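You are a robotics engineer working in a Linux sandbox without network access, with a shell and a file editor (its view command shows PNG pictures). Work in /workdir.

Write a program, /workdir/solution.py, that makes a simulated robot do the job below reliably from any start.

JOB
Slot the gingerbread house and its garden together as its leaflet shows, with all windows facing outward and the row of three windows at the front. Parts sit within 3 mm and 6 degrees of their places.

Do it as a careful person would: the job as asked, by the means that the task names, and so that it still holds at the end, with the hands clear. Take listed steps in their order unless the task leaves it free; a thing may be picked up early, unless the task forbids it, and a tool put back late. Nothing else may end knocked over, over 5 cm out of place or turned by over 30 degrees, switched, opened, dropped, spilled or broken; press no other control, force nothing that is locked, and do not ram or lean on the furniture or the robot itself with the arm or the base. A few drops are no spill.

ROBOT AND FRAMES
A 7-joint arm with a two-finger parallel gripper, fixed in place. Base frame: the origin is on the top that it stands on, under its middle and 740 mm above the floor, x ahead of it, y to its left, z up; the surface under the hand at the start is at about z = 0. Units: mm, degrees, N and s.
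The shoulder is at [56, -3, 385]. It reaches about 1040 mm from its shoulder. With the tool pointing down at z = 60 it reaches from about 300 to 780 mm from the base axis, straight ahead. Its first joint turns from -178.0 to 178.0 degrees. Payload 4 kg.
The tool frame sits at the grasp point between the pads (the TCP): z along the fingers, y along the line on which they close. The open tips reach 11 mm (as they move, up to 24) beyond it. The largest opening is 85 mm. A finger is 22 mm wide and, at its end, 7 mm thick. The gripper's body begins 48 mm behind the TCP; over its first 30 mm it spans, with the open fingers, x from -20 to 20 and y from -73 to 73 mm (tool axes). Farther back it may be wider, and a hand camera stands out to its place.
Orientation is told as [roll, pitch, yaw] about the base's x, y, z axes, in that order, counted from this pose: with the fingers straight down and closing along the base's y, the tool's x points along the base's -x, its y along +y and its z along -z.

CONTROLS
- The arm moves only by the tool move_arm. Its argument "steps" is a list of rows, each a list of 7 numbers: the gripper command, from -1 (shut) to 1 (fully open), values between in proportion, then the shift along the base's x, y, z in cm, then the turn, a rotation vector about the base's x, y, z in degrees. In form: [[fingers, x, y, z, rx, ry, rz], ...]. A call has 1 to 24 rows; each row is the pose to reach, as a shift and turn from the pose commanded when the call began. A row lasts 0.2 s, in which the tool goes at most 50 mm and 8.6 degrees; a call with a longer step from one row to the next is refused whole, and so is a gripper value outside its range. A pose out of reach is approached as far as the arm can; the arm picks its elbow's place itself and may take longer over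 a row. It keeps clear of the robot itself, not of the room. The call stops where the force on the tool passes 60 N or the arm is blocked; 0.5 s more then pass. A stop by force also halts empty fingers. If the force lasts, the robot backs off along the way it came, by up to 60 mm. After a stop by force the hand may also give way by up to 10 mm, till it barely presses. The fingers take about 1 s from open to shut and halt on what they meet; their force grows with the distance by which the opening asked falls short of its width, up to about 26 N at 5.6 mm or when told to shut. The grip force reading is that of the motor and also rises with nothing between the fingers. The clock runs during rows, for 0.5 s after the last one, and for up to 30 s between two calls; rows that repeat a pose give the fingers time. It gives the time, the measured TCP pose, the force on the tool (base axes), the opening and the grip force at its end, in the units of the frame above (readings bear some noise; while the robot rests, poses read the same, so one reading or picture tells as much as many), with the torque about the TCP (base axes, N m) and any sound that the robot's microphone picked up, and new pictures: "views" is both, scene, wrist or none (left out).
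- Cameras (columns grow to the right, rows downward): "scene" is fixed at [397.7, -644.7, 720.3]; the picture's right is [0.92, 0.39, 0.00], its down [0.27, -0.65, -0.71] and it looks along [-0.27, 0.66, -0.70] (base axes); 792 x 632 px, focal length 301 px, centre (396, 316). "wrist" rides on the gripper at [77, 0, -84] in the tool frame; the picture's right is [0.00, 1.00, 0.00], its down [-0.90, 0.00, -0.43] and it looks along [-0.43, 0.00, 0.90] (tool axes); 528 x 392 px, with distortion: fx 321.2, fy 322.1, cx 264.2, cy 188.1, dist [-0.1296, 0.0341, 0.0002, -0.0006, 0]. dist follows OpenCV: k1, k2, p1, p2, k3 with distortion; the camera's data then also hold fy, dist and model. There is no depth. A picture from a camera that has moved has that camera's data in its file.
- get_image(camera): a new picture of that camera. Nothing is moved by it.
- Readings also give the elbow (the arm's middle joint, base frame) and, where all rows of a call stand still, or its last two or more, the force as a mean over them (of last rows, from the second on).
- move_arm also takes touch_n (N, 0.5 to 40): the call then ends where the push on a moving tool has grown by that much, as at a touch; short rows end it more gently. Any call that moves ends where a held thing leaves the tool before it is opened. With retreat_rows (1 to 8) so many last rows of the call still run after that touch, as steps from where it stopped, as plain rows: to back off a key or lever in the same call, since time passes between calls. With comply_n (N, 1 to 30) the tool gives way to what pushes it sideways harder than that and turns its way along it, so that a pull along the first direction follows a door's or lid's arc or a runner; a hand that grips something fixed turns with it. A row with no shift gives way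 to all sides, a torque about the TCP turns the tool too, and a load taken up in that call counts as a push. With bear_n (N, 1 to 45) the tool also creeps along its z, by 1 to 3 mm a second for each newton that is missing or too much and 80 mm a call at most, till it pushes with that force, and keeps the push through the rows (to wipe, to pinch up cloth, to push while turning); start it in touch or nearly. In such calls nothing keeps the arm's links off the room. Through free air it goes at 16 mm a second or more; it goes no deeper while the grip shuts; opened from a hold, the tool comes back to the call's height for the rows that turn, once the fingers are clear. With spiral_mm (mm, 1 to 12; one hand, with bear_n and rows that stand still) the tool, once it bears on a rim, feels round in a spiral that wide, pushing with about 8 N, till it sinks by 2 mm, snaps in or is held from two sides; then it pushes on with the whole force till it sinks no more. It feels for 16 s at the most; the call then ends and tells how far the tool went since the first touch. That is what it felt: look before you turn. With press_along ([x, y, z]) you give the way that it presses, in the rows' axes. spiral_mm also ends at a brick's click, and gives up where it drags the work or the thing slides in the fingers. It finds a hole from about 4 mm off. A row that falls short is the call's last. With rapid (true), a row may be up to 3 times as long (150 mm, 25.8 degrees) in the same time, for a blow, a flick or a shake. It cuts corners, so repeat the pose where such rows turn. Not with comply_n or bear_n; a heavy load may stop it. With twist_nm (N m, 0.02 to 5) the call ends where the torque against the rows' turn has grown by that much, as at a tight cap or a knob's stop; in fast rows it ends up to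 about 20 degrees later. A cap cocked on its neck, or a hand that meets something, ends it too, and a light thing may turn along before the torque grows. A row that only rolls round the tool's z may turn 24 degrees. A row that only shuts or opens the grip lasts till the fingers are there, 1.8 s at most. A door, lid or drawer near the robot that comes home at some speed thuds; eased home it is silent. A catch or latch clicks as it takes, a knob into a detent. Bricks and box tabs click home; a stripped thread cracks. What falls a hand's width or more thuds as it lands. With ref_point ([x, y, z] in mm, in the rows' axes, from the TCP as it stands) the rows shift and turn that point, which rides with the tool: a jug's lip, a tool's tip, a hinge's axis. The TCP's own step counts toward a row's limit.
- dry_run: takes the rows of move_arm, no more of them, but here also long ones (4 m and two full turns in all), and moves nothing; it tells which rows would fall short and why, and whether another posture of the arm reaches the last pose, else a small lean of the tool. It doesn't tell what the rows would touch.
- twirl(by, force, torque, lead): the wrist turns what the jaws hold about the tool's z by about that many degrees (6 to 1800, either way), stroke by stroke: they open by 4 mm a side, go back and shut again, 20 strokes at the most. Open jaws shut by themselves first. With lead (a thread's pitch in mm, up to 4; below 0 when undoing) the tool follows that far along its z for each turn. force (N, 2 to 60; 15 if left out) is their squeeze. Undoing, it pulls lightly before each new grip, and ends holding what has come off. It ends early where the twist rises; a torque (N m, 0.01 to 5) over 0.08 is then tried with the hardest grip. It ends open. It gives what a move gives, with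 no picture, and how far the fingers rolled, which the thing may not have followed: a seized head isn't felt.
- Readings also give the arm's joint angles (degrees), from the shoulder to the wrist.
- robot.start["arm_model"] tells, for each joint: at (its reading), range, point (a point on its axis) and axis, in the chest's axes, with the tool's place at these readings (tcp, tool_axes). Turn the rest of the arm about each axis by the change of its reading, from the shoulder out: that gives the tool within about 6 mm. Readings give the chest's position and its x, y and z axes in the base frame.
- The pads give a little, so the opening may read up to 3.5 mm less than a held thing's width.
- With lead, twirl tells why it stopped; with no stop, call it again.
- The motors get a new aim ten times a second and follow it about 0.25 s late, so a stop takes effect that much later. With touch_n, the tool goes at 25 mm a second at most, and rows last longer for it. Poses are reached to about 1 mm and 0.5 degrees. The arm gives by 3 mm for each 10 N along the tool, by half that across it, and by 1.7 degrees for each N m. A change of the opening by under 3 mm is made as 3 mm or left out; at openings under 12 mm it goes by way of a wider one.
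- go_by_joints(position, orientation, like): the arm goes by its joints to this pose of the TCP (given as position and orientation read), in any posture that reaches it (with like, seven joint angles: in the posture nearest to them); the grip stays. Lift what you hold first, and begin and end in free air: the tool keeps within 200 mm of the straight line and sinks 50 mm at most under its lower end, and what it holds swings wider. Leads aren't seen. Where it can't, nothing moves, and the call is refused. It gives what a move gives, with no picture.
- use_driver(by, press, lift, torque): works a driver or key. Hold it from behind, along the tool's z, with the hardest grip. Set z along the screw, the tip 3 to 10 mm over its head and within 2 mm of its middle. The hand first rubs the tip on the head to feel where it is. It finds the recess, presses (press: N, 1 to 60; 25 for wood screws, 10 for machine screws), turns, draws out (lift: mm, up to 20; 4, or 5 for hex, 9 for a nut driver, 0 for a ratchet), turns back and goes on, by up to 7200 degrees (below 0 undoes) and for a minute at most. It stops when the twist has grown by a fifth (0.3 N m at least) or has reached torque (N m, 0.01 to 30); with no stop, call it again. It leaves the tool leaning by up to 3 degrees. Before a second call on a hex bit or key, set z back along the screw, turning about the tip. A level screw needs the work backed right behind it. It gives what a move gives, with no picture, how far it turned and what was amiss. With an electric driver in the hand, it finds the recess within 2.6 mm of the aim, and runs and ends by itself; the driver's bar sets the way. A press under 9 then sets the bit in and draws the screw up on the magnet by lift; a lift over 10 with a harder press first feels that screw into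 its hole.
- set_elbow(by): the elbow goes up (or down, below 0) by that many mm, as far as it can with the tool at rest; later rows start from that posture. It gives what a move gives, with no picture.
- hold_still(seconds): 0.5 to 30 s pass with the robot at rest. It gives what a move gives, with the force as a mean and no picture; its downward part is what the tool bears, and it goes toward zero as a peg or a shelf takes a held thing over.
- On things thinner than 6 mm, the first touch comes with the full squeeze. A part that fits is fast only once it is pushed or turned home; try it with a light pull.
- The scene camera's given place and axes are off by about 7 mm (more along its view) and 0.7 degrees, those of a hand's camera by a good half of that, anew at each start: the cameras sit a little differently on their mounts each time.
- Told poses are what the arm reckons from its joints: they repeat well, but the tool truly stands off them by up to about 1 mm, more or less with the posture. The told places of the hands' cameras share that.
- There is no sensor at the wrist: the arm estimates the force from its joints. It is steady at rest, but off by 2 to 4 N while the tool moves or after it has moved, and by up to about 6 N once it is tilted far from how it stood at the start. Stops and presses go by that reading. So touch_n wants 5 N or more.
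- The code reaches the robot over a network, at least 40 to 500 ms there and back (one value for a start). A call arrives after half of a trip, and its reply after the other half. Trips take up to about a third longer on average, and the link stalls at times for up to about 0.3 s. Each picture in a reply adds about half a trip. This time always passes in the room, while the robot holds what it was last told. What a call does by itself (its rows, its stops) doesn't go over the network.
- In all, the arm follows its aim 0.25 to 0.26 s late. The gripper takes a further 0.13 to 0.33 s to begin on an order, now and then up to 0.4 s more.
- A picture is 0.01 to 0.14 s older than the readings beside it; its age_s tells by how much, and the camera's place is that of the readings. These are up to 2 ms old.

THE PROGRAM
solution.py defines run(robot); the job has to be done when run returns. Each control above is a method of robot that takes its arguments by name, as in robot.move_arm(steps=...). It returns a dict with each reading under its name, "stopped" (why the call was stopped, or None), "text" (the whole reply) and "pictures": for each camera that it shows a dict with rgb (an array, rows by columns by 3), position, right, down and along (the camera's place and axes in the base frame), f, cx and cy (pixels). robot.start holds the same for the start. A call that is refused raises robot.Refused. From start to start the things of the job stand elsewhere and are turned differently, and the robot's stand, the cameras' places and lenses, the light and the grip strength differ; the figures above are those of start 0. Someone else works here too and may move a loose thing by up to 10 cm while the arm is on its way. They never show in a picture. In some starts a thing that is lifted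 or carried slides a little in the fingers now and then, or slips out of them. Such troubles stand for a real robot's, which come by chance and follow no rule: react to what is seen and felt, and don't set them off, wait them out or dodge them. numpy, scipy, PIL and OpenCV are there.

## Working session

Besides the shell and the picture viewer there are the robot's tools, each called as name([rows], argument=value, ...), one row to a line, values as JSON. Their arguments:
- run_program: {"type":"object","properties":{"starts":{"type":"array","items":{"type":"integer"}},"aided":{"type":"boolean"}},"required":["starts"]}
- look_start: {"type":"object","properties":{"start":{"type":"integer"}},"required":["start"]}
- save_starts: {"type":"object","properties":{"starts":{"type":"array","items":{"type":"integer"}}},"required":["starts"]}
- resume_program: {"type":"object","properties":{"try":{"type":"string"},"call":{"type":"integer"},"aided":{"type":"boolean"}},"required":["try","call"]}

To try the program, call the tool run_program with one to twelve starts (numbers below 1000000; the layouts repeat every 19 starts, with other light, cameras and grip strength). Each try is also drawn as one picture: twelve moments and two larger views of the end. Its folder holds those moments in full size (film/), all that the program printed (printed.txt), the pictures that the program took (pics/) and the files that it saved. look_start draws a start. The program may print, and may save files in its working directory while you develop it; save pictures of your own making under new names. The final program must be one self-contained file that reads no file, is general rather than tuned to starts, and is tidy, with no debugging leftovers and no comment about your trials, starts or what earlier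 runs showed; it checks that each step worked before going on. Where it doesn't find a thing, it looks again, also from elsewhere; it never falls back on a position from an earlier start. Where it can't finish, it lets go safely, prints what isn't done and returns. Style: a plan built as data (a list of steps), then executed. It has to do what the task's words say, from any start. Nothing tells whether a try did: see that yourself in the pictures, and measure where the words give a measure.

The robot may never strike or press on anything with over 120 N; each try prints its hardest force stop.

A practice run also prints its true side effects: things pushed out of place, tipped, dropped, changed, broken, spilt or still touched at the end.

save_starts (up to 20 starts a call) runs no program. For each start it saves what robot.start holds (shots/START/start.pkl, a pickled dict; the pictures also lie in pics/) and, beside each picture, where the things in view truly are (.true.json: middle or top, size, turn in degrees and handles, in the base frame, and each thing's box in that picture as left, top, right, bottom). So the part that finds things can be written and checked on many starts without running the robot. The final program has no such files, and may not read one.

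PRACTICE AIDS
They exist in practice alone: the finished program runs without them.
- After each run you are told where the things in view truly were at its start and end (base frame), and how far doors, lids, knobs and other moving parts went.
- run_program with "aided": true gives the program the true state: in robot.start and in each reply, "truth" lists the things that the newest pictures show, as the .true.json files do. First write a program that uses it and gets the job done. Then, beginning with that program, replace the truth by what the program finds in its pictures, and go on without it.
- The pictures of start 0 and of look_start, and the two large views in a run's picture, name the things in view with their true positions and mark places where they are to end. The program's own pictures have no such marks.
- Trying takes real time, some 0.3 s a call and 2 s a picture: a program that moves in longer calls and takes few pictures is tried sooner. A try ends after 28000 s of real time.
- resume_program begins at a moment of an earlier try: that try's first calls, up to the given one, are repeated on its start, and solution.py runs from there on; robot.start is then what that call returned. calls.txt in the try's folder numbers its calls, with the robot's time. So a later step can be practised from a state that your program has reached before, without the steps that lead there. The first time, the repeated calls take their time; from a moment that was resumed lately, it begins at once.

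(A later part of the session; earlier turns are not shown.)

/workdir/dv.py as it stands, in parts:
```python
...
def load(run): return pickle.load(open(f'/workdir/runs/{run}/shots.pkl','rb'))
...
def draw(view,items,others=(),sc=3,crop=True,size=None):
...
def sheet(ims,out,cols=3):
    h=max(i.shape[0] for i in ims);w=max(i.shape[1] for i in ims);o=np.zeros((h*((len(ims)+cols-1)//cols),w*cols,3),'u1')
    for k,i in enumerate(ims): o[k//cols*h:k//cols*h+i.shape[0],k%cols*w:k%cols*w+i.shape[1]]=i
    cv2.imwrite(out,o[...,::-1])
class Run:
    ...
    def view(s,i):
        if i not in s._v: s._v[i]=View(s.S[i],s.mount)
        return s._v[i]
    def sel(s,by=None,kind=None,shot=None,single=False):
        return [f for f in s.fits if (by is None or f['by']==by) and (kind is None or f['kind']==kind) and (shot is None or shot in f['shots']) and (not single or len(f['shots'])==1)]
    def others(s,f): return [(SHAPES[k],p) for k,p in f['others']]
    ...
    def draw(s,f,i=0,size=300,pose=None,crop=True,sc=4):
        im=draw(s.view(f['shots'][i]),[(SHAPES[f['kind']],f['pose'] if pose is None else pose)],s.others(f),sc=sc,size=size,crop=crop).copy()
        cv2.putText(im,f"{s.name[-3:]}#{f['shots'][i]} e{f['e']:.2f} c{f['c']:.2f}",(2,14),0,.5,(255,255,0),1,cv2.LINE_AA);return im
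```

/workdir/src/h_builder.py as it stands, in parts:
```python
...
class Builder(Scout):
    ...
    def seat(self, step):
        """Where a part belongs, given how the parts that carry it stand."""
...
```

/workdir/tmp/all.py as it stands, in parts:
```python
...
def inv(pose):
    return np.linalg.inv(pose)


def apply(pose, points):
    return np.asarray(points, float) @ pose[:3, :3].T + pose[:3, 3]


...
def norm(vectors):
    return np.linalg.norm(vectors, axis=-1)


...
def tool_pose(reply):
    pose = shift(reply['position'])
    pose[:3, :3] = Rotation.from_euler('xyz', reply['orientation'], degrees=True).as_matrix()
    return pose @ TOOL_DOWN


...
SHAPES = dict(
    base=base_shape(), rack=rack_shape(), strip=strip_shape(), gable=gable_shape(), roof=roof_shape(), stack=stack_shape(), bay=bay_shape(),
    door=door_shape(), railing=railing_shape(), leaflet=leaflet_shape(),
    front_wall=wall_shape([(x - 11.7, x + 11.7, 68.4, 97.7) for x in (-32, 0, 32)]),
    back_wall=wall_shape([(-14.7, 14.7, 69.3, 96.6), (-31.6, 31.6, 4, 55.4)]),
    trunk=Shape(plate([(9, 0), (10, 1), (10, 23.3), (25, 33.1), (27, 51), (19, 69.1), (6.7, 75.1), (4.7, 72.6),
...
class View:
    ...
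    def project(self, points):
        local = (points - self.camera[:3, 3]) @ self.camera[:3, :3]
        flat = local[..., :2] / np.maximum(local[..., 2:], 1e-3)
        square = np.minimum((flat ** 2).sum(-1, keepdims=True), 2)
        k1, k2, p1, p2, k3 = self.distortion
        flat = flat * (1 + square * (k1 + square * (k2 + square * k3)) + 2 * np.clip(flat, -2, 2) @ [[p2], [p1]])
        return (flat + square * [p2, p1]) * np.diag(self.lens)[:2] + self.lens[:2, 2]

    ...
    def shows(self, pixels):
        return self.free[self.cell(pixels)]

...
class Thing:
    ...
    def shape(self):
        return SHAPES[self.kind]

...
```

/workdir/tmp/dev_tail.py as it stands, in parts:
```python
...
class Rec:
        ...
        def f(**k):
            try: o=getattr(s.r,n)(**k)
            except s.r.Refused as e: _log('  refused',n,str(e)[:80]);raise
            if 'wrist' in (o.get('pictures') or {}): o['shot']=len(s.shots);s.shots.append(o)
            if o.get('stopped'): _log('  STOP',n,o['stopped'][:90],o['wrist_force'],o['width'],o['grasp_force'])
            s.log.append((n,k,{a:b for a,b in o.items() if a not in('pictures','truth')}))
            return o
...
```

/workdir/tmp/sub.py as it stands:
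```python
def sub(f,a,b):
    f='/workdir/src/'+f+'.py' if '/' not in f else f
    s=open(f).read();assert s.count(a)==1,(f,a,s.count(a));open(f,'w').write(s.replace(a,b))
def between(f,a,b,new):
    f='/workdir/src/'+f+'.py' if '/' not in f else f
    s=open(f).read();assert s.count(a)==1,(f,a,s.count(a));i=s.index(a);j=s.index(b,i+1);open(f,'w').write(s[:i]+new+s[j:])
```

```bash
cd /workdir
for s in 1 8 2 5; do echo "== $s"; grep -E 'PLACED|SKIP| ! release|calib|SLID|STOP' runs/018_start$s/dev.txt | cut -c1-170; done
```

```text
== 1
[66|19|123] calib [ 4.14  1.38  8.23  0.04 -0.1  -0.62] [ 453.12 -159.23   49.19] 13
[90|33|184] PLACED bay window bay0.85/106 [-0.44  0.04 -1.45  0.13  1.6  -0.48]
[112|44|227] PLACED door door0.92/69 [-0.7   0.65  0.62  1.17  1.36 -1.7 ]
[146|61|287] PLACED left gable gable0.89/97 [ 0.34  0.07  2.51 -0.07 -0.38  0.28]
[173|72|336]  ! release it doesn't sit in its place [('gable', 0.86), ('base', 0.69), ('gable', 0.93)]
[203|89|392] PLACED right gable gable0.90/120 [-0.21 -0.72  2.62 -0.2  -0.11 -0.36]
[228|100|442]  ! release it doesn't sit in its place [('back_wall', 0.75), ('base', 0.75), ('gable', 0.77), ('gable', 0.56), ('back_wall', 0.75)]
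[242|104|472] SKIP back wall the back wall wouldn't go in
[272|119|528]  ! release it doesn't sit in its place [('front_wall', 0.85), ('base', 0.95), ('gable', 0.51), ('gable', 0.41), ('front_wall', 0.74)]
[441|169|850] SKIP front wall the front wall wouldn't go in
[466|184|898]  ! release it doesn't sit in its place [('roof', 0.72), ('base', 0.22), ('gable', 0.09), ('gable', 0.1), ('roof', 0.1)]
[636|233|1252] SKIP back roof the back roof wouldn't go in
[883|303|1771] SKIP front roof the front roof wouldn't go in
[905|313|1810] PLACED left stack stack0.74/154 [ 1.39 -0.55  2.69  0.41  0.45  0.07]
[928|326|1848] PLACED right stack stack0.73/148 [ 0.15 -1.08  2.63  0.46 -0.31  0.61]
[980|344|1938] SKIP left pot the left pot wouldn't go in
[1024|361|2010] SKIP right pot the right pot wouldn't go in
[1050|373|2055] PLACED trunk trunk0.82/100 [ 1.17  0.2   0.12  0.3  -0.76  0.03]
[1068|378|2089]   held crown0.66/39 [-0.07 -0.08  0.04 -0.11  0.07 -0.09] F 4.0 8.1 SLID 0.95 [ 12.17  -0.4   -9.16   0.91 -10.59  -0.16]
[1071|379|2094]   held crown0.46/29 [ 0.43 -0.37  0.25 -0.28 -0.18 -0.03] F 4.2 8.1 SLID 0.67 [-9.24 -0.03  9.7  -1.   11.66 -0.03]
[1080|386|2114] PLACED crown crown0.94/71 [ 1.49  0.66 -0.78  0.07 -0.2  -0.15]
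[1109|401|2171] PLACED left railing raili0.76/160 [ 2.09 -0.15  0.87 -0.09 -1.21 -0.09]
[1134|414|2220] PLACED right railing raili0.59/141 [-0.5  -0.28 -1.9  -0.25  0.44  0.53]
[1141|417|2233]   STOP move_arm stopped in row 5: the held thing left the tool; the commanded pose is now the measured one [-0.1, 0.3, -0.4] 32.8 0.0
[1154|425|2257]  ! release it isn't in the fingers [('pillar_box', 0.29), ('pillar_box', 0.29), ('pillar_box', 0.31), ('pillar_box', 0.31), ('pillar_box', 0.31)]
[1169|430|2283]   STOP move_arm stopped in row 5: the held thing left the tool; the commanded pose is now the measured one [0.3, 1.6, 0.8] 31.2 0.8
[1171|430|2287]   STOP move_arm stopped in row 5: the held thing left the tool; the commanded pose is now the measured one [0.1, 1.5, 0.5] 26.8 1.1
[1182|436|2307]  ! release it doesn't sit in its place [('pillar_box', 0.32), ('pillar_box', 0.32), ('pillar_box', 0.32), ('base', 0.87), ('pillar_box', 0.47)]
[1189|438|2323] SKIP pillar box the pillar box wouldn't go in
[1228|450|2390]   held lamp0.08/98 [ 0.38  0.22  0.01  0.08 -0.19  0.  ] F 0.9 19.2 SLID 0.61 [ 0.2  -1.49  4.83 -0.94 -0.19  0.03]
[1231|451|2395]  ! release it doesn't sit in its place [('lamp', 0.1), ('lamp', 0.12), ('lamp', 0.12), ('base', 0.86), ('lamp', 0.68)]
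[1377|495|2683] SKIP lamp post the lamp post wouldn't go in
== 8
[66|19|143] calib [ 2.08  5.04 -1.03  0.02  0.09  0.13] [322.25 290.6   81.64] 11
[103|30|249]  ! release it doesn't sit in its place [('bay', 0.79), ('base', 0.96), ('bay', 0.89)]
[245|74|576] SKIP bay window the bay window wouldn't go in
[275|86|641] PLACED door door0.84/40 [ 0.64 -0.9  -1.07 -1.03 -0.59  0.41]
[298|96|689] PLACED left gable gable0.87/86 [ 0.67 -0.33 -2.39 -0.2   0.75  0.64]
[327|109|754]  ! release it doesn't sit in its place [('gable', 0.79), ('base', 0.73), ('gable', 0.9)]
[358|125|821] PLACED right gable gable0.72/91 [-0.82 -0.53 -2.1  -0.15  0.52 -0.93]
[389|141|893] PLACED back wall back_0.73/104 [-1.52  1.54  0.83  0.76  0.61  0.33]
[411|150|944]   held front0.63/106 [-0.   -1.36  0.09 -0.81 -0.08 -0.13] F 2.3 8.0 SLID 0.83 [-0.38 -1.45  2.13 -0.89 -0.14 -0.18]
[420|157|966]  ! release it doesn't sit in its place [('front_wall', 0.78), ('base', 0.93), ('gable', 0.51), ('gable', 0.56), ('front_wall', 0.58)]
[564|201|1304] SKIP front wall the front wall wouldn't go in
[588|215|1361] PLACED back roof roof0.85/571 [-0.64 -0.86  0.94  0.02  0.    0.15]
[610|227|1415] PLACED front roof roof0.79/572 [ 0.52 -1.13  0.99 -0.25  0.44  0.32]
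[653|245|1514] PLACED left stack stack0.84/157 [ 0.51  0.37  1.38  0.41 -0.04 -0.04]
[677|259|1563] PLACED right stack stack0.84/143 [-0.05 -0.34  2.07  0.33  0.2  -0.2 ]
[702|269|1613] SKIP left pot the left pot wouldn't go in
[736|282|1679] SKIP right pot the right pot wouldn't go in
[736|282|1679] SKIP trunk the trunk wouldn't go in
[736|282|1679] SKIP left railing the left railing wouldn't go in
[736|282|1679] SKIP right railing the right railing wouldn't go in
[746|287|1712]   STOP move_arm stopped in row 5: the held thing left the tool; the commanded pose is now the measured one [-1.3, -0.7, -1.1] 24.1 2.0
[760|296|1746] PLACED pillar box pilla0.47/93 [-0.46  0.43  1.07  1.29  1.17 -0.43]
[858|307|1963] SKIP lamp post the lamp post wouldn't go in
== 2
[68|19|130] calib [-2.37  3.19  1.24 -0.19 -0.03  0.48] [ 408.82 -155.66   40.39] 11
[92|29|199]   held bay0.62/91 [-0.   -0.04  0.21 -0.07 -0.18 -0.02] F 2.8 19.5 SLID 0.86 [ 0.84  0.02  0.66  0.03 -1.02 -0.08]
[99|34|211] PLACED bay window bay0.87/113 [ 0.46  0.48 -0.72  0.87 -1.17  0.55]
[126|48|258] PLACED door door0.99/64 [-0.46 -0.38 -0.29 -0.07  0.6   0.71]
[153|60|311]   held gable0.42/98 [-0.56  0.46 -0.07  0.09  0.1   0.07] F 4.3 7.5 SLID 0.65 [-0.46  1.57  0.42  0.74 -0.08  0.53]
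[159|64|322]  ! release it doesn't sit in its place [('gable', 0.62), ('gable', 0.34), ('gable', 0.52), ('base', 0.93), ('gable', 0.83)]
[185|77|371]  ! release it doesn't sit in its place [('gable', 0.73), ('base', 0.93), ('gable', 0.79)]
[212|93|423]  ! release it doesn't sit in its place [('gable', 0.7), ('gable', 0.18), ('gable', 0.19), ('base', 0.93), ('gable', 0.78)]
[212|93|423] SKIP left gable the left gable wouldn't go in
[229|99|456]   held gable0.68/98 [ 0.23  0.08  0.05  0.08 -0.09 -0.03] F 4.1 7.5 SLID 0.92 [-0.46  0.14 10.28  0.2  -0.49  0.05]
[238|106|473] PLACED right gable gable0.80/121 [-0.55  0.2   2.64  0.11 -0.06 -0.29]
[258|115|510] PLACED right stack stack0.89/162 [-0.18 -0.43  1.24  0.26  0.02  0.23]
[292|127|580] SKIP right pot the right pot wouldn't go in
[323|141|639] PLACED trunk trunk0.81/104 [ 0.26  0.1   0.32  0.2  -0.1  -0.11]
[351|154|693] PLACED crown crown0.93/65 [ 0.87 -0.02 -0.08 -0.02 -0.06 -0.06]
[375|163|745] SKIP left railing the left railing wouldn't go in
[399|172|798] SKIP right railing the right railing wouldn't go in
[410|176|824]   STOP go_by_joints the held thing left the tool; the commanded pose is now the measured one [0.8, -0.8, 1.0] 22.9 0.0
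[579|225|1174] SKIP pillar box the pillar box wouldn't go in
[822|297|1654] SKIP lamp post the lamp post wouldn't go in
== 5
[65|19|143] calib [-1.61  2.73 -6.89  0.14  0.51 -0.28] [124.12 419.43 135.04] 11
[92|33|233]   held bay0.44/89 [-0.07  0.32  0.09  0.06  0.11  0.17] F 1.3 19.5 SLID 0.78 [2.28 0.42 2.28 0.03 0.23 0.23]
[94|35|237]   held bay0.58/102 [ 0.3  -0.31  0.02 -0.41 -0.29  0.16] F 1.9 19.5 SLID 0.87 [-3.42  0.09 -1.85  0.38  1.67 -0.19]
[102|41|254] PLACED bay window bay0.86/107 [ 1.02  0.62 -0.67  0.7  -1.44  0.11]
[128|54|313]   held door0.65/34 [-0.39 -0.34  0.33 -0.37  0.02  0.01] F 4.8 7.9 SLID 0.97 [-1.45 -0.1   1.29 -0.63  1.17  0.23]
[132|56|322] PLACED door door0.94/57 [-0.3   0.43 -0.11  0.65  0.45 -0.63]
[166|73|399] PLACED left gable gable0.88/106 [-0.86  0.1  -2.11 -0.    0.33 -0.2 ]
[208|100|494]  ! release it doesn't sit in its place [('gable', 0.64), ('gable', 0.62), ('gable', 0.63), ('base', 0.5), ('gable', 0.03)]
[365|147|857] SKIP right gable the right gable wouldn't go in
[386|158|903] PLACED left stack stack0.76/147 [ 0.66  0.07  1.16  0.35 -0.49  0.11]
[427|171|995] SKIP left pot the left pot wouldn't go in
[455|183|1059] PLACED trunk trunk0.82/99 [-0.42 -0.26  0.56 -0.1  -0.19 -0.13]
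[481|194|1121] PLACED crown crown0.94/67 [ 2.2   0.11 -1.13 -0.41 -0.17 -0.04]
[510|207|1191] PLACED left railing raili0.69/148 [ 0.58  0.15 -0.88  0.38 -0.31 -0.24]
[560|230|1310] PLACED right railing raili0.67/114 [ 1.16  0.48 -0.35  0.24 -0.48  0.  ]
[569|235|1329]   STOP move_arm stopped in row 5: the held thing left the tool; the commanded pose is now the measured one [-0.1, 0.4, -0.1] 31.7 0.0
[679|254|1572] SKIP pillar box the pillar box wouldn't go in
[709|259|1640]   held lamp0.11/114 [-0.03  0.05 -0.03  0.06  0.02 -0.  ] F 0.9 19.5 SLID 0.88 [ 0.72 -0.6   1.6   5.27  5.4   0.03]
[717|265|1659]   held lamp0.09/98 [-0.19  0.03  0.1  -0.04  0.04 -0.  ] F 0.6 19.1 SLID 0.88 [ 0.98 -0.7   7.12 -0.01 -0.39 -0.02]
[720|266|1665]  ! release it doesn't sit in its place [('lamp', 0.07), ('lamp', 0.07), ('lamp', 0.08), ('base', 0.87), ('lamp', 0.74)]
[862|310|2012] SKIP lamp post the lamp post wouldn't go in
```

View /workdir/runs/018_start1/film.png

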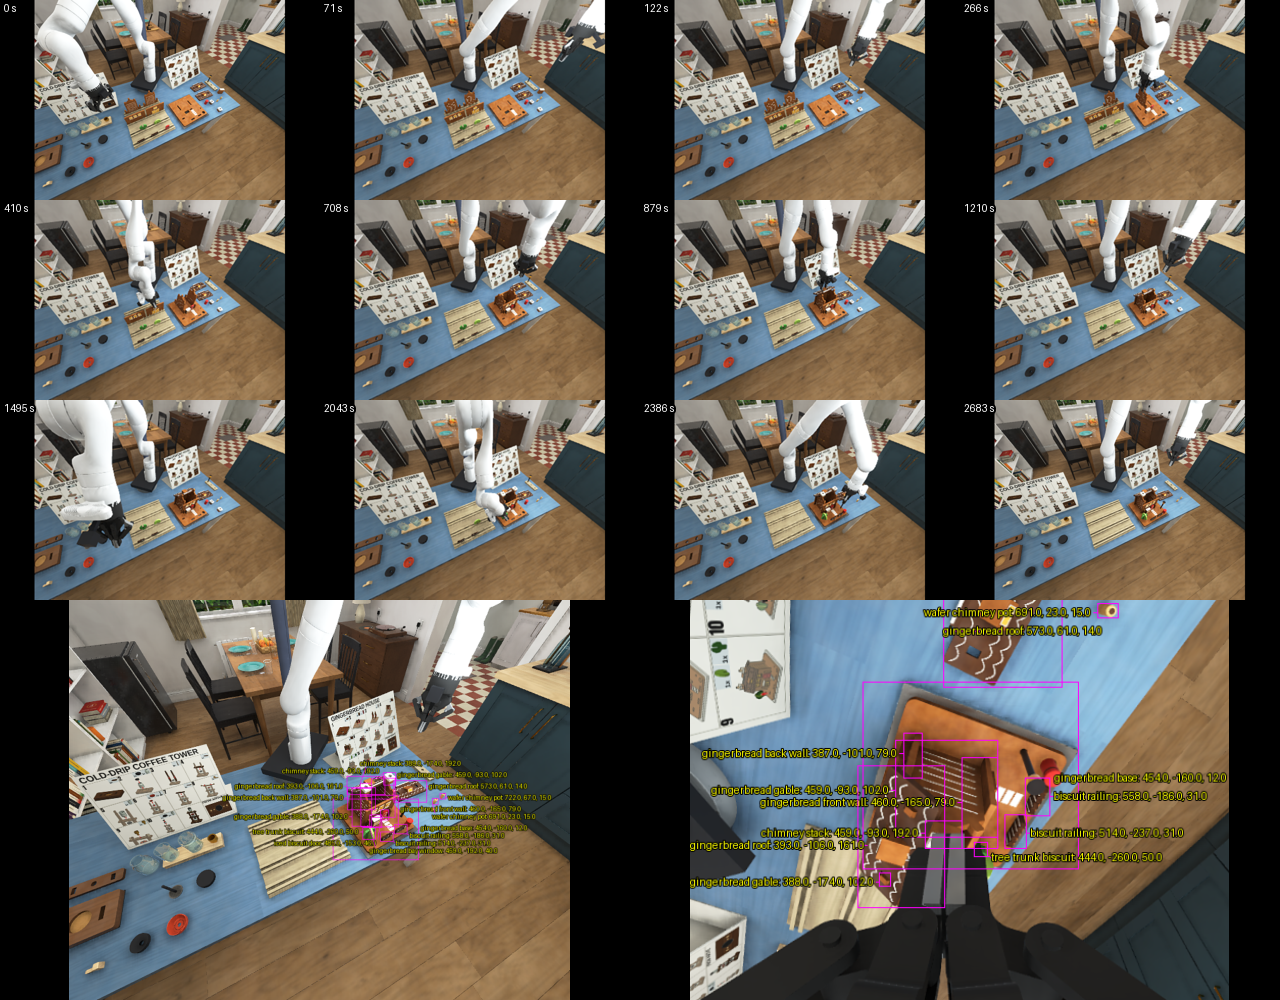

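```bash
cd /workdir; sed -n '/choose left gable/,/choose back wall/p' runs/018_start1/dev.txt | cut -c1-150 | head -110; python - <<'E'
import pickle
S=pickle.load(open('runs/018_start1/shots.pkl','rb'))
print(S[55]['truth'][:3])
E
```

```text
[112|44|227] choose left gable 0.3 tilt 0 8 [  39.62 -328.22   46.35] 0.1s
[116|45|234]   track gable0.87/182 [-0.32 -0.62  1.68 -0.59 -0.16  0.24]
[119|46|241]   track gable0.82/200 [-1.07  0.96 -2.56 -0.29  1.07 -0.26]
[120|47|243]   track gable0.85/306 [ 1.08  0.57  0.9  -0.22  0.09  0.3 ]
[121|48|244]   track gable0.83/280 [-1.17 -0.38 -0.42 -0.33  0.86 -0.57]
[122|49|246]   track gable0.78/335 [ 0.83  0.57  0.58 -0.1   0.27  0.51]
[129|49|258]   squeeze 0.7999999999999998 4.4 7.5
[130|50|260]   held gable0.79/208 [ 0.01 -0.01  0.01 -0.   -0.03 -0.01] F 4.0 7.5
[130|50|260]   firm [ 1.26  1.23 -0.54  0.42 -0.27 -0.27]
[134|51|266]   held gable0.77/120 [-0.42 -0.78 -0.1  -0.45  0.21  0.18] F 4.5 7.5
[134|51|266]   seat base0.92/467 off [-0.15 -0.17 74.48 -0.41 -0.31  0.05] hosts [ 0.  0.  0. -0.] W [-1.6, 0.0, -0.7]
[135|52|269]   held gable0.92/105 [-0.53 -0.98 -0.09 -0.48  0.27  0.09] F 4.3 7.5
[135|52|269]   seat base0.89/461 off [-0.04 -0.38 14.07 -0.15  0.12  0.04] hosts [ 0.  0. -0.  0.] W [-0.1, 0.6, -1.2]
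[136|53|270]   held gable0.89/90 [-0.53 -0.91 -0.1  -0.45  0.28  0.14] F 4.4 7.5
[136|53|270]   seat base0.90/444 off [-0.44  0.93 14.8   0.27 -0.09  0.05] hosts [0. 0. 0. 0.] W [-0.2, 1.7, -1.7]
[137|54|272]   held gable0.90/90 [-0.5  -0.93 -0.1  -0.45  0.27  0.1 ] F 4.5 7.5
[137|54|272]   seat base0.91/444 off [ 0.13  0.75 14.52  0.25 -0.09  0.05] hosts [ 0. -0.  0. -0.] W [0.7, 0.3, -1.9]
[138|55|274]   held gable0.92/105 [-0.51 -0.99 -0.09 -0.49  0.27  0.11] F 4.3 7.5
[138|55|274]   seat base0.89/461 off [-0.4  -0.61 15.27 -0.15  0.13  0.03] hosts [ 0.  0.  0. -0.] W [0.7, 1.5, -1.1]
[139|56|276]   held gable0.93/105 [-0.55 -0.97 -0.1  -0.48  0.29  0.11] F 4.8 7.5
[139|56|276]   seat base0.88/461 off [-0.16 -0.5  14.34 -0.17  0.16  0.03] hosts [ 0. -0. -0.  0.] W [-0.4, 0.1, -2.0]
[140|57|278]   held gable0.93/105 [-0.58 -0.95 -0.1  -0.48  0.3   0.13] F 4.3 7.5
[140|57|278]   seat base0.90/460 off [-0.26 -0.56 13.98 -0.15  0.1   0.04] hosts [ 0.  0. -0.  0.] W [-0.5, 0.7, -0.7]
[141|58|279]   held gable0.89/90 [-0.54 -0.92 -0.11 -0.44  0.29  0.09] F 4.5 7.5
[141|58|279]   seat base0.90/444 off [ 0.71  0.95 14.32  0.23 -0.07  0.05] hosts [ 0.  0.  0. -0.] W [-0.5, 1.2, -1.0]
[142|59|281]   held gable0.85/90 [-1.2  -0.94 -0.05 -0.48  0.5   0.15] F 4.1 7.5
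[142|59|281]   seat base0.88/439 off [ 0.66  0.93  7.49  0.24 -0.02  0.03] hosts [-0.  0.  0.  0.] W [0.2, 0.8, -1.7]
[143|60|282]   held gable0.78/119 [-0.88 -0.84  0.   -0.4   0.37  0.2 ] F 4.2 7.5
[146|61|287]   seat base0.91/463 off  hosts [ 0.  0.  0. -0.] W [-0.8, 1.1, -1.5]
[146|61|287] PLACED left gable gable0.89/97 [ 0.34  0.07  2.51 -0.07 -0.38  0.28]
[146|61|287] choose right gable 1.2 tilt 20 8 [ 147.09 -215.33   46.52] 0.0s
[149|62|292]   track gable0.85/181 [-0.22 -0.05  1.01 -0.68 -0.15  0.14]
[152|63|297]   track gable0.93/179 [-2.15  1.    2.7  -0.37  0.59 -0.32]
[153|64|299]   track gable0.83/293 [ 0.93 -0.16  1.19 -0.47  0.3  -0.3 ]
[160|64|312]   squeeze 0.7999999999999998 4.0 8.1
[161|65|314]   held gable0.91/197 [-0.01 -0.01 -0.02 -0.    0.02  0.01] F 4.2 7.5
[161|65|314]   firm [ 0.04  0.88 -0.12  0.17  0.05 -0.14]
[165|66|322]   held gable0.82/185 [ 0.64 -0.85 -0.16 -0.33 -0.21 -0.04] F 4.0 7.5
[165|66|322]   seat base0.83/206 off [ 0.87 -0.87 73.69  0.42 -0.08 -0.05] hosts [ 0. -0.  0. -0.] W [-0.4, 0.7, -0.1]
[166|67|324]   held gable0.79/138 [ 0.45 -0.48 -0.05 -0.2  -0.13  0.13] F 4.0 7.5
[166|67|324]   seat base0.61/285 off [-1.    0.68 14.58 -0.15  0.31  0.03] hosts [-0.  0.  0.  0.] W [0.2, 1.6, -0.2]
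[167|68|326]   held gable0.80/140 [ 0.38 -0.44 -0.06 -0.2  -0.12  0.15] F 4.1 7.5
[167|68|326]   seat base0.65/281 off [-0.1  -0.75 14.61  0.    0.04  0.06] hosts [0. 0. 0. 0.] W [0.2, 1.1, -0.6]
[168|69|328]   held gable0.80/138 [ 0.44 -0.49 -0.1  -0.21 -0.13  0.13] F 4.4 7.5
[168|69|328]   seat base0.62/304 off [-0.    0.03 14.56 -0.24  0.04 -0.08] hosts [0. 0. 0. 0.] W [0.3, 0.6, -0.5]
[169|70|329]   held gable0.83/151 [-0.3  -0.53 -0.06 -0.2   0.1  -0.08] F 3.3 7.5
[169|70|329]   seat base0.63/307 off [ 0.08 -0.    8.6  -0.22  0.06 -0.05] hosts [ 0. -0.  0.  0.] W [-0.4, 0.3, -0.2]
[170|71|331]   held gable0.86/142 [-0.32 -0.47 -0.07 -0.17  0.13 -0.08] F 3.3 7.5
[173|72|336]   seat base0.69/239 off  hosts [ 0. -0.  0.  0.] W [-0.2, 1.8, -0.3]
[173|72|336]  ! release it doesn't sit in its place [('gable', 0.86), ('base', 0.69), ('gable', 0.93)]
[173|72|336] choose right gable 0.3 tilt 0 8 [457.45 -91.26 139.29] 0.0s
[176|73|343]   track gable0.74/129 [-2.65 -1.12  7.71 -0.7  -0.08 -0.18]
[176|73|343]   track pilla0.93/30 [-0.19 -0.71 -0.   -0.28  0.08 -2.35]
[179|74|350]   track gable0.58/102 [-0.39  0.43 -0.28 -0.41  0.73 -0.43]
[180|75|352]   track gable0.53/211 [ 1.16 -0.33  0.86 -0.25 -0.23  0.27]
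[181|76|353]   track gable0.66/225 [-0.72  1.94 -0.06  0.3   1.06  0.54]
[182|77|354]   track gable0.63/224 [-0.26  0.08 -2.37  0.22  1.08 -0.95]
[187|77|363]   squeeze 0.7999999999999998 5.1 7.5
[188|78|365]   held gable0.74/101 [ 0.02  0.05  0.02  0.03 -0.01  0.01] F 4.5 7.5
[188|78|365]   firm [-0.07 -0.51  0.43 -0.43  0.03  0.23]
[191|79|368]   held gable0.77/111 [-0.04  0.15  0.06  0.29  0.02  0.15] F 4.2 7.5
[191|79|368]   seat base0.96/329 off [-0.34  0.19 74.72  0.3  -0.19 -0.06] hosts [ 0. -0.  0. -0.] W [-0.3, 2.3, -1.3]
[192|80|370]   held gable0.66/91 [ 0.05 -0.16  0.03 -0.08 -0.02  0.01] F 4.8 7.5 best 0.76 [-0.51  0.56  9.41 -0.04 -0.31  0.61]
[192|80|370]   seat base0.82/322 off [-0.58 -0.25 14.45 -0.2   0.32  0.01] hosts [ 0.  0.  0. -0.] W [0.6, 0.9, -1.8]
[193|81|372]   held gable0.61/100 [ 0.03  0.    0.03  0.   -0.01  0.11] F 4.7 7.5 best 0.6 [-0.65  0.51  6.04  0.14  0.25  0.4 ]
[193|81|372]   seat base0.81/333 off [ 0.93 -0.79 14.41 -0.09 -0.31 -0.07] hosts [ 0.  0.  0. -0.] W [0.4, 1.8, -1.9]
[194|82|374]   held gable0.69/92 [ 0.04 -0.15  0.04 -0.1  -0.02  0.08] F 5.1 7.5 best 0.79 [-0.52  0.47  9.45 -0.06 -0.31  0.55]
[194|82|374]   seat base0.87/317 off [-0.1   0.8  14.6   0.27  0.08 -0.01] hosts [ 0.  0.  0. -0.] W [-0.5, 1.0, -1.8]
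[195|83|376]   held gable0.67/92 [ 0.04 -0.13  0.04 -0.08 -0.02  0.09] F 4.8 7.5 best 0.76 [-0.51  0.5   9.44 -0.06 -0.32  0.6 ]
[195|83|376]   seat base0.84/324 off [-0.45  0.33 14.68  0.21  0.01  0.01] hosts [0. 0. 0. 0.] W [-1.2, 1.3, -1.7]
[196|84|378]   held gable0.66/91 [ 0.05 -0.19  0.02 -0.12 -0.02  0.03] F 4.9 7.5 best 0.72 [-0.5   0.5   9.41 -0.05 -0.31  0.6 ]
[196|84|378]   seat base0.84/329 off [-1.08 -0.28 14.69 -0.25  0.28  0.02] hosts [ 0. -0.  0.  0.] W [0.0, 1.6, -2.9]
[197|85|381]   held gable0.64/108 [ 0.06 -0.06  0.02 -0.05 -0.03  0.08] F 4.4 7.5 best 0.75 [-0.53  0.59  9.39 -0.01 -0.3   0.63]
[197|85|381]   seat base0.83/317 off [ 0.16 -0.58 14.45 -0.12 -0.    0.01] hosts [0. 0. 0. 0.] W [-0.1, 0.9, -3.1]
[198|86|383]   held gable0.64/92 [-0.03 -0.    0.07  0.09  0.03  0.16] F 4.8 7.5 best 0.78 [-0.53  0.54  9.39 -0.04 -0.3   0.61]
[198|86|383]   seat base0.87/316 off [-0.02 -0.23 14.38 -0.09 -0.09  0.01] hosts [-0. -0.  0.  0.] W [-0.1, 0.7, -1.2]
[199|87|384]   held gable0.58/85 [-0.06  0.09  0.05  0.01  0.04  0.21] F 4.4 7.5 best 0.55 [-0.69  0.11  5.93  0.03  0.29  0.16]
[199|87|384]   seat base0.82/323 off [ 0.37 -0.01  7.78 -0.14 -0.04  0.  ] hosts [ 0.  0.  0. -0.] W [-1.0, 0.8, 0.4]
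[200|88|386]   held gable0.85/85 [-0.08 -0.04  0.01 -0.02  0.04  0.12] F 4.9 7.5
[203|89|392]   seat base0.89/343 off  hosts [ 0. -0.  0.  0.] W [-0.7, 1.3, -1.4]
[203|89|392] PLACED right gable gable0.90/120 [-0.21 -0.72  2.62 -0.2  -0.11 -0.36]
[203|89|392] choose back wall 0.7 tilt 10 8 [ 216.27 -278.1    46.53] 0.0s
[{'name': 'gingerbread base', 'centre': [454.0, -160.0, 12.0], 'size': [254.0, 254.0, 24.0], 'yaw': 49.0, 'tilt': 0, 'foot_top_z': [0.0, 24.0]}, {'name': 'gingerbread gable', 'centre': [389.0, -174.0, 118.0], 'size': [132.0, 8.0, 179.0], 'yaw': 139.0, 'tilt': 1, 'foot_top_z': [28.0, 207.0]}, {'name': 'gingerbread gable', 'centre': [146.0, -215.0, 95.0], 'size': [132.0, 8.0, 179.0], 'yaw': 47.0, 'tilt': 0, 'foot_top_z': [5.0, 184.0]}]
```

```bash
cd /workdir; cat >> dv.py <<'E'
def crop(R,f,i=0,pose=None,sc=4,pad=14,w=None):
    v=R.view(f['shots'][i]);S=SHAPES[f['kind']];pose=f['pose'] if pose is None else pose
    im=draw(v,[(S,pose)],R.others(f),sc=sc,crop=False)[::-1,::-1]
    p=v.project(apply(pose,S.point));p=p[v.shows(p)] if v.shows(p).any() else p
    lo=np.maximum(p.min(0)-pad,0);hi=np.minimum(p.max(0)+pad,v.size)
    if w: c=(lo[0]+hi[0])/2;lo[0]=max(0,c-w/2);hi[0]=min(v.size[0],c+w/2)
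    im=im[int(lo[1]*sc):int(hi[1]*sc),int(lo[0]*sc):int(hi[0]*sc)][::-1,::-1].copy()
    cv2.putText(im,f"{R.name[9:]}#{f['shots'][i]} {f['q']:.2f}",(2,14),0,.5,(255,255,0),1,cv2.LINE_AA);return im
def true_of(R,shot,name,near):
    c=[t for t in R.S[shot].get('truth',[]) if name in t['name']]
    return min(c,key=lambda t:norm(np.array(t['centre'])-near)) if c else None
E
cat > tmp/v1.py <<'E'
exec(open('dv.py').read())
R=Run('018_start1')
ims=[crop(R,R.sel(by,'gable',shot=sh)[k],w=56,sc=4) for by,sh,k in (('settle',48,0),('fit_held',50,0),('fit_held',51,0),('fit_held',53,0),('release',61,0),('fit_held',65,0),('fit_held',66,0))]
sheet(ims,'pics/v1.png',7)
E
python tmp/v1.py
```

```text
(no output)
```

View /workdir/pics/v1.png

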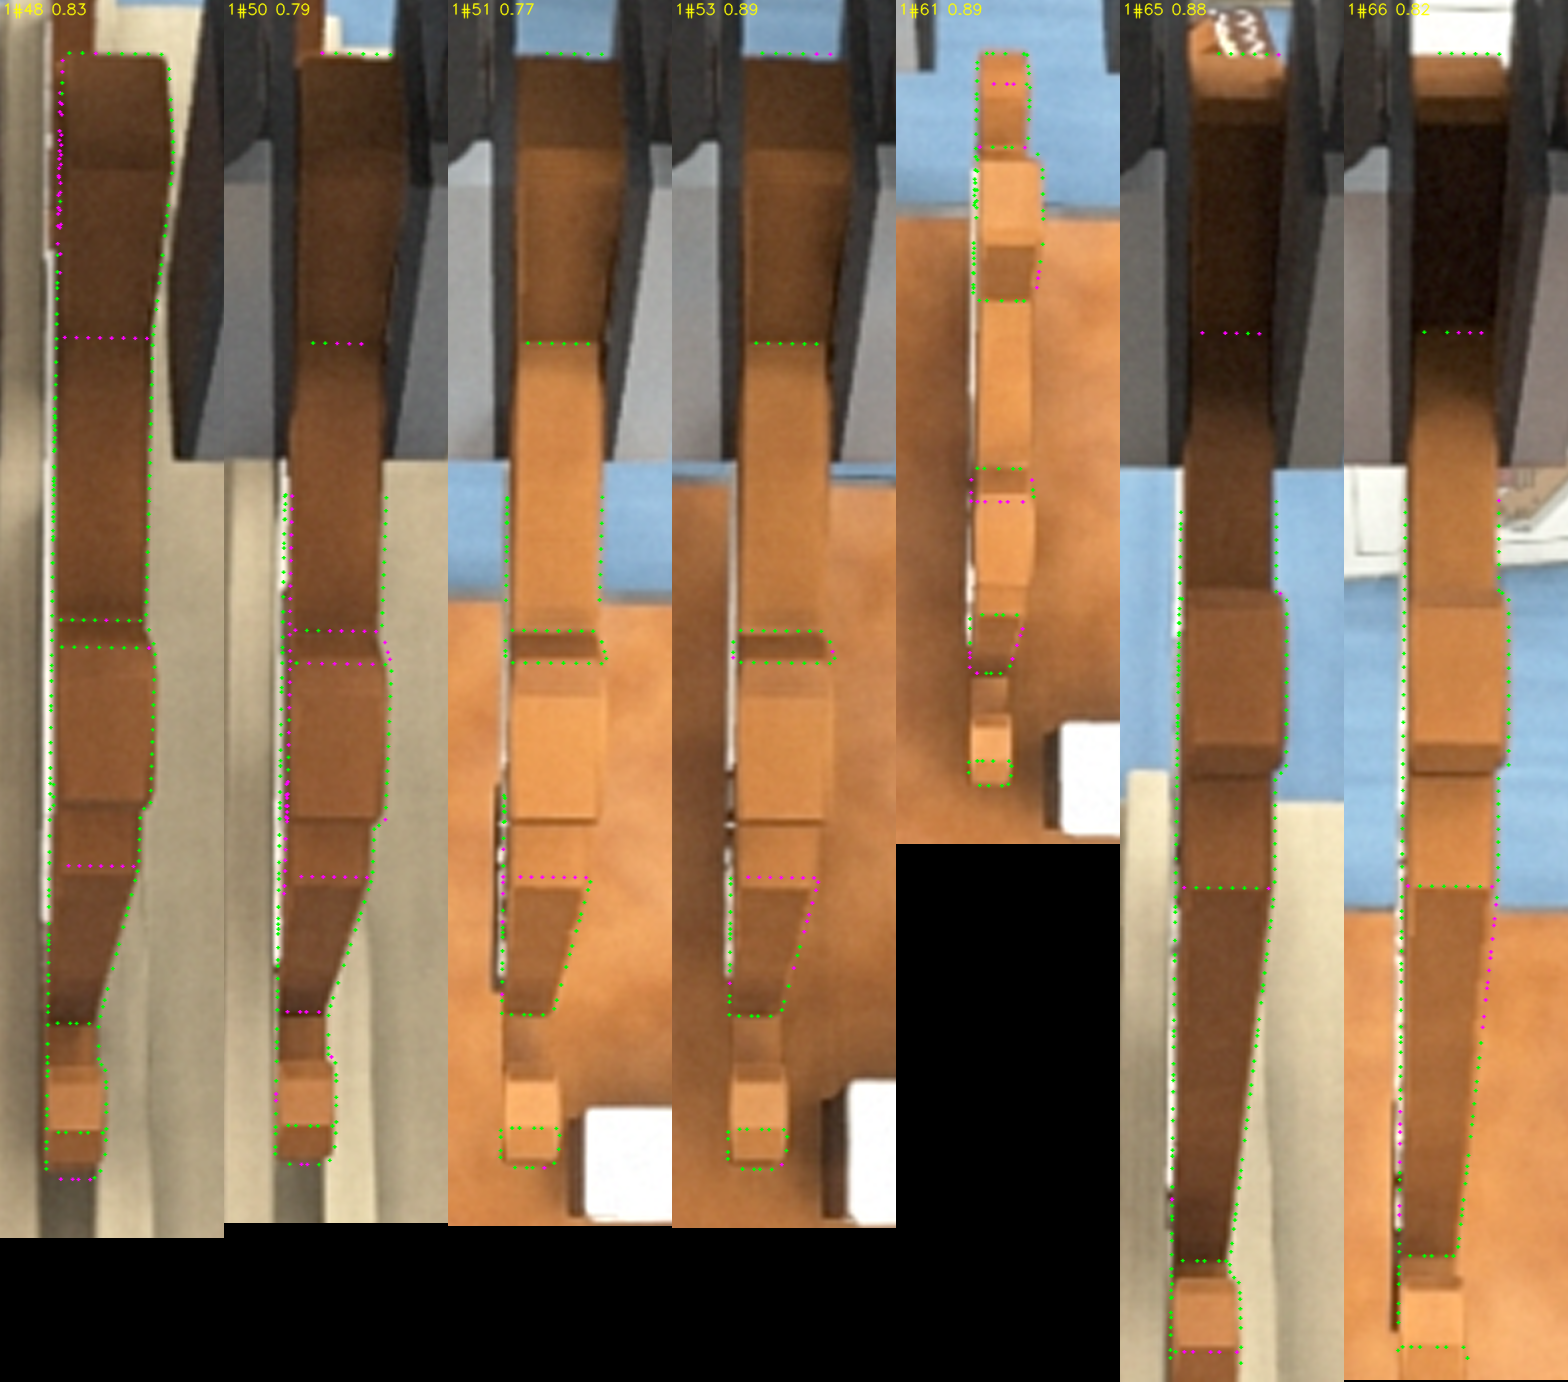

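```bash
cd /workdir; ls tmp; cat tmp/tune.py; python - <<'E'
import pickle
S=pickle.load(open('runs/018_start1/shots.pkl','rb'))
seen={}
for s in S:
    for t in s.get('truth',[]): seen[t['name']]=t
for k,t in seen.items(): print(t)
E
```

```text
a.png
all.py
all_dv.py
b.png
ba.py
cal.pkl
data.py
dev_tail.py
ev.py
ex1.py
ex2.py
ex3.py
ex4.py
ex5.py
ex6.py
ex7.py
ex8.py
found_014_start0.pkl
found_014_start3.pkl
found_014_start4.pkl
found_015_start16.pkl
found_015_start18.pkl
found_015_start9.pkl
geo.py
he5.npy
l0.png
l1.png
l2.png
l3.png
lay.py
m0.png
m1.png
m2.png
m3.png
m6.png
mont.py
o1
o2
rec.py
sim.py
src_ctx3
src_ctx5a
sub.py
t1.py
t10.py
t11.py
t12.py
t2.py
t3.py
t4.py
t5.py
t6.py
t7.py
t8.py
t9.py
tune.py
v1.py
exec(open('/workdir/tmp/data.py').read())
_se=Shape._strew_edges
def _se2(self,edges):
    _se(self,edges);self.a=np.array([e[0] for e in edges]);self.b=np.array([e[1] for e in edges])
Shape._strew_edges=_se2
def tune(build,theta,groups,sd=1.5,iters=(6,4,3,2),he=None,out=None,size=380,cols=5,cam=(.3,.05)):
    """groups: (views,pose,spread,others,floor)"""
    names=list(theta);th=np.array([theta[k] for k in names],float);th0=th.copy();groups=[list(g) for g in groups]
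    nv=sum(len(g[0]) for g in groups);D=np.zeros((nv,6));cams=[v.camera.copy() for g in groups for v in g[0]];H=np.zeros(6)
    priors=[g[1].copy() for g in groups]
    for span in iters:
        sh=Shape(build(**dict(zip(names,th))));dP=[]
        share=((sh.point-sh.a[sh.edge])*(sh.b-sh.a)[sh.edge]).sum(1)/((sh.b-sh.a)[sh.edge]**2).sum(1)
        for k in range(len(th)):
            t=th.copy();t[k]+=.05;s2=Shape(build(**dict(zip(names,t))));assert len(s2.a)==len(sh.a),names[k]
            sw=norm(s2.a-sh.a)>norm(s2.b-sh.a);a2=np.where(sw[:,None],s2.b,s2.a);b2=np.where(sw[:,None],s2.a,s2.b)
            dP.append((a2[sh.edge]+share[:,None]*(b2-a2)[sh.edge]-sh.point)/.05)
        n=len(th)+6*len(groups)+6*nv+6;rows=[];vi=0
        for gi,g in enumerate(groups):
            views,pose,spread,others,floor=g
            if span==iters[0]: pose=g[1]=fit(views,sh,pose,spread,others,floor,spans=(14,7,4)).pose
            for v in views:
                d=due_edges(v,sh,pose,list(others),floor)
                if d:
                    idx,pix,ac=d[:3];J=np.zeros((len(idx),n));m=lambda W:((v.project(W)-pix)*ac).sum(1)/.01;W=apply(pose,sh.point[idx])
                    for k in range(len(th)): J[:,k]=m(apply(pose,sh.point[idx]+.01*dP[k][idx]))
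                    for k,e in enumerate(np.eye(6)*.01):
                        J[:,len(th)+6*gi+k]=m(apply(pose@motion(e),sh.point[idx]))
                        J[:,len(th)+6*len(groups)+6*vi+k]=J[:,n-6+k]=m(apply(v.camera@inv(motion(e))@inv(v.camera),W))
                    cnt=np.bincount(sh.edge[idx])[sh.edge[idx]]/2+.5
                    rows.append((J,.04+cnt*.03,*find_edges(v,*d[1:],span)))
                vi+=1
        J,var,off,w=[np.concatenate(c) for c in zip(*rows)]
        st=np.r_[np.full(len(th),sd**-2.),np.concatenate([np.array(g[2],float)**-2 for g in groups]),np.tile(np.repeat(cam,3)**-2.,nv),np.full(6,.1 if he else 1e6)]
        pull=st*np.r_[th0-th,np.concatenate([six_of(inv(g[1])@p) for g,p in zip(groups,priors)]),-D.ravel(),-H];x=np.zeros(n)
        for width in np.geomspace(span/2,.5,14):
            b=w/(1+((off-(J@x)[:,None])/width)**2/3)**3;b/=b.sum(1,keepdims=True)+.06
            A=J.T@(J*(b.sum(1)/var)[:,None])+np.diag(st);x=np.linalg.solve(A,J.T@((b*off).sum(1)/var)+pull)
        th+=x[:len(th)];D+=x[len(th)+6*len(groups):-6].reshape(-1,6);H+=x[-6:];vi=0
        for gi,g in enumerate(groups):
            g[1]=g[1]@motion(x[len(th)+6*gi:][:6])
            for v in g[0]: v.camera=cams[vi]@motion(D[vi]+H);vi+=1
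    sg=np.sqrt(np.diag(np.linalg.inv(A)))
    print(' '.join(f'{k}={t:.2f}({s:.2f})' for k,t,s in zip(names,th,sg)))
    r=abs(off-(J@x)[:,None])[np.arange(len(w)),b.argmax(1)];print('med res',np.median(r).round(3),'poses',*[show(g[1]) for g in groups],'cam',D.std(0),'H',H)
    sh=Shape(build(**dict(zip(names,th))))
    if out: sheet([draw(v,[(sh,g[1])],g[3],g[4],sc=4,size=size) for g in groups for v in g[0]][:cols*3],out,cols)
    return sh,groups
M=told_mount(load('013_start1')[0])@motion([3.91,-1.25,8.39,-0.06,-0.18,-0.57])
M=calib(load('013_start1')[1:11],M,P(452.3,-158.5,0,49.15))[0]
_R={}
def VS(run,ids):
    if run not in _R: _R[run]=load(f'{run:03d}_start1')
    return [View(_R[run][i],M) for i in ids]
FLAT=[3,3,.5,.1,.1,5]
{'name': 'gingerbread base', 'centre': [454.0, -160.0, 12.0], 'size': [254.0, 254.0, 24.0], 'yaw': 49.0, 'tilt': 0, 'foot_top_z': [0.0, 24.0]}
{'name': 'gingerbread gable', 'centre': [459.0, -93.0, 102.0], 'size': [132.0, 8.0, 179.0], 'yaw': 139.0, 'tilt': 0, 'foot_top_z': [13.0, 192.0]}
{'name': 'gingerbread front wall', 'centre': [460.0, -165.0, 79.0], 'size': [148.0, 8.0, 109.0], 'yaw': 49.0, 'tilt': 0, 'foot_top_z': [24.0, 133.0]}
{'name': 'gingerbread back wall', 'centre': [387.0, -101.0, 79.0], 'size': [148.0, 8.0, 109.0], 'yaw': -131.0, 'tilt': 0, 'foot_top_z': [24.0, 133.0]}
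{'name': 'gingerbread roof', 'centre': [393.0, -106.0, 161.0], 'size': [160.0, 80.0, 27.0], 'yaw': -131.0, 'tilt': 38, 'foot_top_z': [126.0, 196.0]}
{'name': 'chimney stack', 'centre': [389.0, -174.0, 192.0], 'size': [27.0, 31.0, 29.0], 'yaw': -131.0, 'tilt': 0, 'foot_top_z': [178.0, 207.0]}
{'name': 'wafer chimney pot', 'centre': [722.0, 67.0, 15.0], 'size': [12.0, 12.0, 30.0], 'yaw': 49.0, 'tilt': 0, 'foot_top_z': [0.0, 30.0]}
{'name': 'biscuit railing', 'centre': [514.0, -237.0, 31.0], 'size': [50.0, 8.0, 38.0], 'yaw': -131.0, 'tilt': 0, 'foot_top_z': [13.0, 50.0]}
{'name': 'iced biscuit door', 'centre': [485.0, -153.0, 46.0], 'size': [28.0, 8.0, 68.0], 'yaw': 49.0, 'tilt': 0, 'foot_top_z': [13.0, 80.0]}
{'name': 'gingerbread bay window', 'centre': [459.0, -192.0, 40.0], 'size': [38.0, 20.0, 56.0], 'yaw': 49.0, 'tilt': 0, 'foot_top_z': [12.0, 68.0]}
{'name': 'tree trunk biscuit', 'centre': [444.0, -260.0, 50.0], 'size': [54.0, 8.0, 76.0], 'yaw': 49.0, 'tilt': 0, 'foot_top_z': [12.0, 88.0]}
```

```bash
cd /workdir; cat > tmp/v1.py <<'E'
exec(open('dv.py').read())
ims=[]
for name in ('018_start1','018_start8'):
    R=Run(name)
    best={}
    for f in R.sel('settle','gable')+R.sel('see_seat','gable'):
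        if f['q']<.5: continue
        for i,sh in enumerate(f['shots']):
            cam=tool_pose(R.S[sh])@R.mount;e=apply(inv(f['pose']),cam[:3,3])-(0,0,90)
            sc=abs(e[1])/norm(e)**2;key=(e[1]>0,round(f['pose'][0,3]/40),round(f['pose'][1,3]/40))
            if sc>best.get(key,(0,))[0] and f['by']=='settle': best[key]=(sc,f,i)
    for key,(sc,f,i) in sorted(best.items(),key=lambda k:-k[1][0])[:4]: ims.append(R.draw(f,i,size=380));print(name,key,sc,f['shots'][i])
sheet(ims,'pics/v1.png',4)
E
python tmp/v1.py
```

```text
018_start1 (np.True_, 4, -5) 0.0014056680597510467 15
018_start1 (np.False_, 4, -5) 0.0014054925865683078 15
018_start1 (np.False_, 1, -8) 0.001302355904860518 45
018_start1 (np.False_, 12, -2) 0.0012770384613885264 73
018_start8 (np.False_, 7, 0) 0.001303130446688453 87
018_start8 (np.False_, 7, -4) 0.0012956932842187788 97
018_start8 (np.False_, 7, 9) 0.001270483406515938 110
018_start8 (np.True_, 7, 0) 0.0011427632298778613 15
```

View /workdir/pics/v1.png

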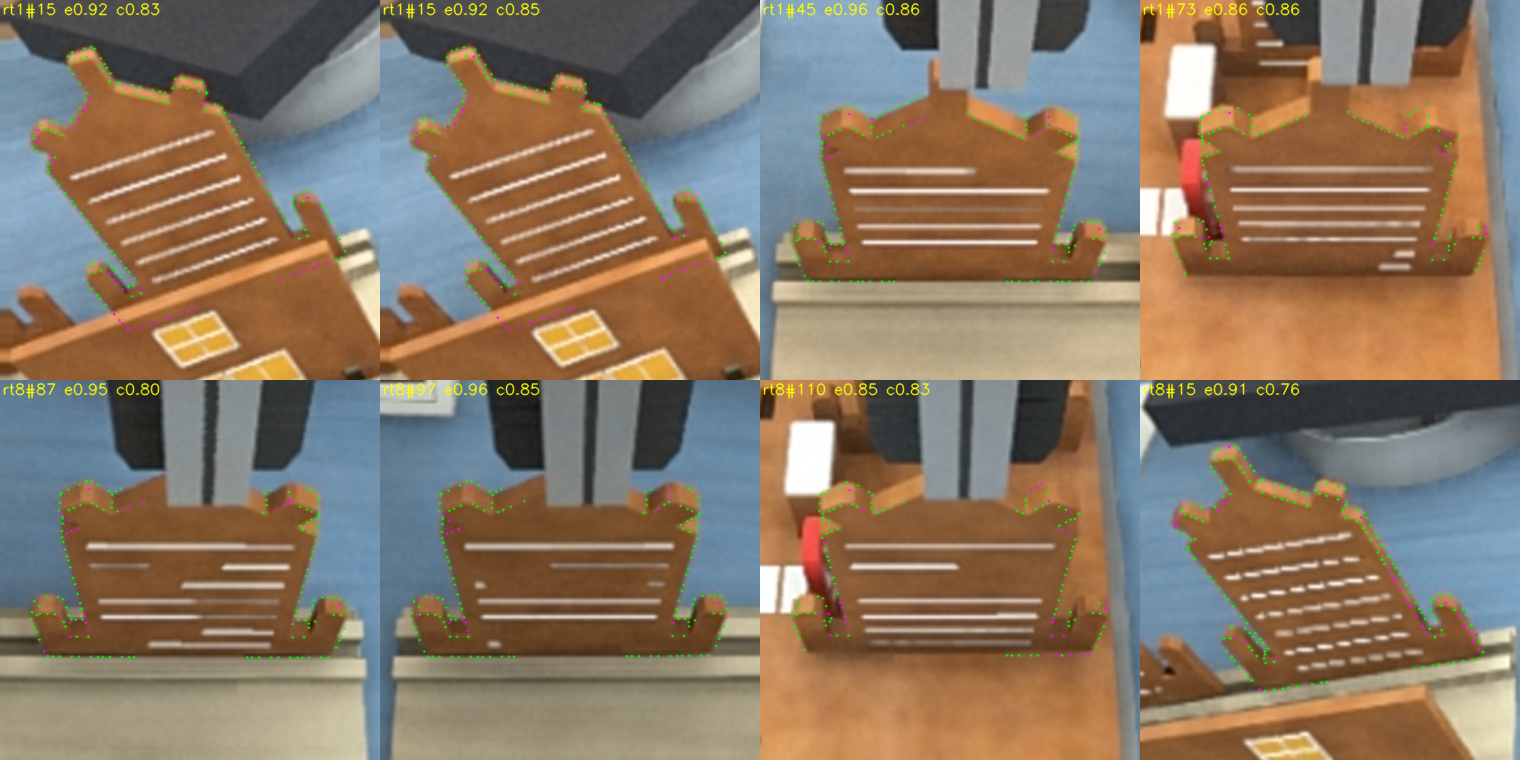

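```bash
cd /workdir; cat >> dv.py <<'E'
def raw(R,sh,x0,x1,y0,y1,sc=4,grid=10):
    im=R.S[sh]['pictures']['wrist']['rgb'][y0:y1,x0:x1,:3]
    im=cv2.resize(((im/255)**.75*255).astype('u1'),None,fx=sc,fy=sc,interpolation=cv2.INTER_NEAREST if sc>4 else cv2.INTER_CUBIC)[::-1,::-1].copy()
    if grid:
        for x in range(0,im.shape[1],grid*sc): im[::6,x]=(0,255,255)
    cv2.putText(im,f"{R.name[9:]}#{sh}",(2,14),0,.5,(255,255,0),1,cv2.LINE_AA);return im
E
cat > tmp/v1.py <<'E'
exec(open('dv.py').read())
R=Run('018_start1')
sheet([raw(R,sh,235,285,40,340,4) for sh in (49,50,51,53,59,65,66,67)],'pics/v1.png',8)
for sh in (50,51,53,65,66): print(R.S[sh]['orientation'],R.S[sh]['wrist_force'],R.S[sh]['moment'],R.S[sh]['pictures']['wrist'].get('age_s'))
E
python tmp/v1.py
```

```text
[-0.4, 1.3, 45.9] [-1.0, 0.4, -1.7] [-0.13, -0.07, -0.05] 0.084
[-0.8, 0.7, 139.5] [-1.6, 0.0, -0.7] [-0.06, -0.09, 0.13] 0.103
[-0.1, 0.8, 139.5] [-0.2, 1.7, -1.7] [-0.29, -0.04, 0.13] 0.09
[-0.5, -19.2, 46.4] [-0.3, 1.4, -1.8] [-0.3, -0.05, 0.03] 0.086
[0.0, -19.5, 139.3] [-0.4, 0.7, -0.1] [-0.33, -0.12, 0.16] 0.095
```

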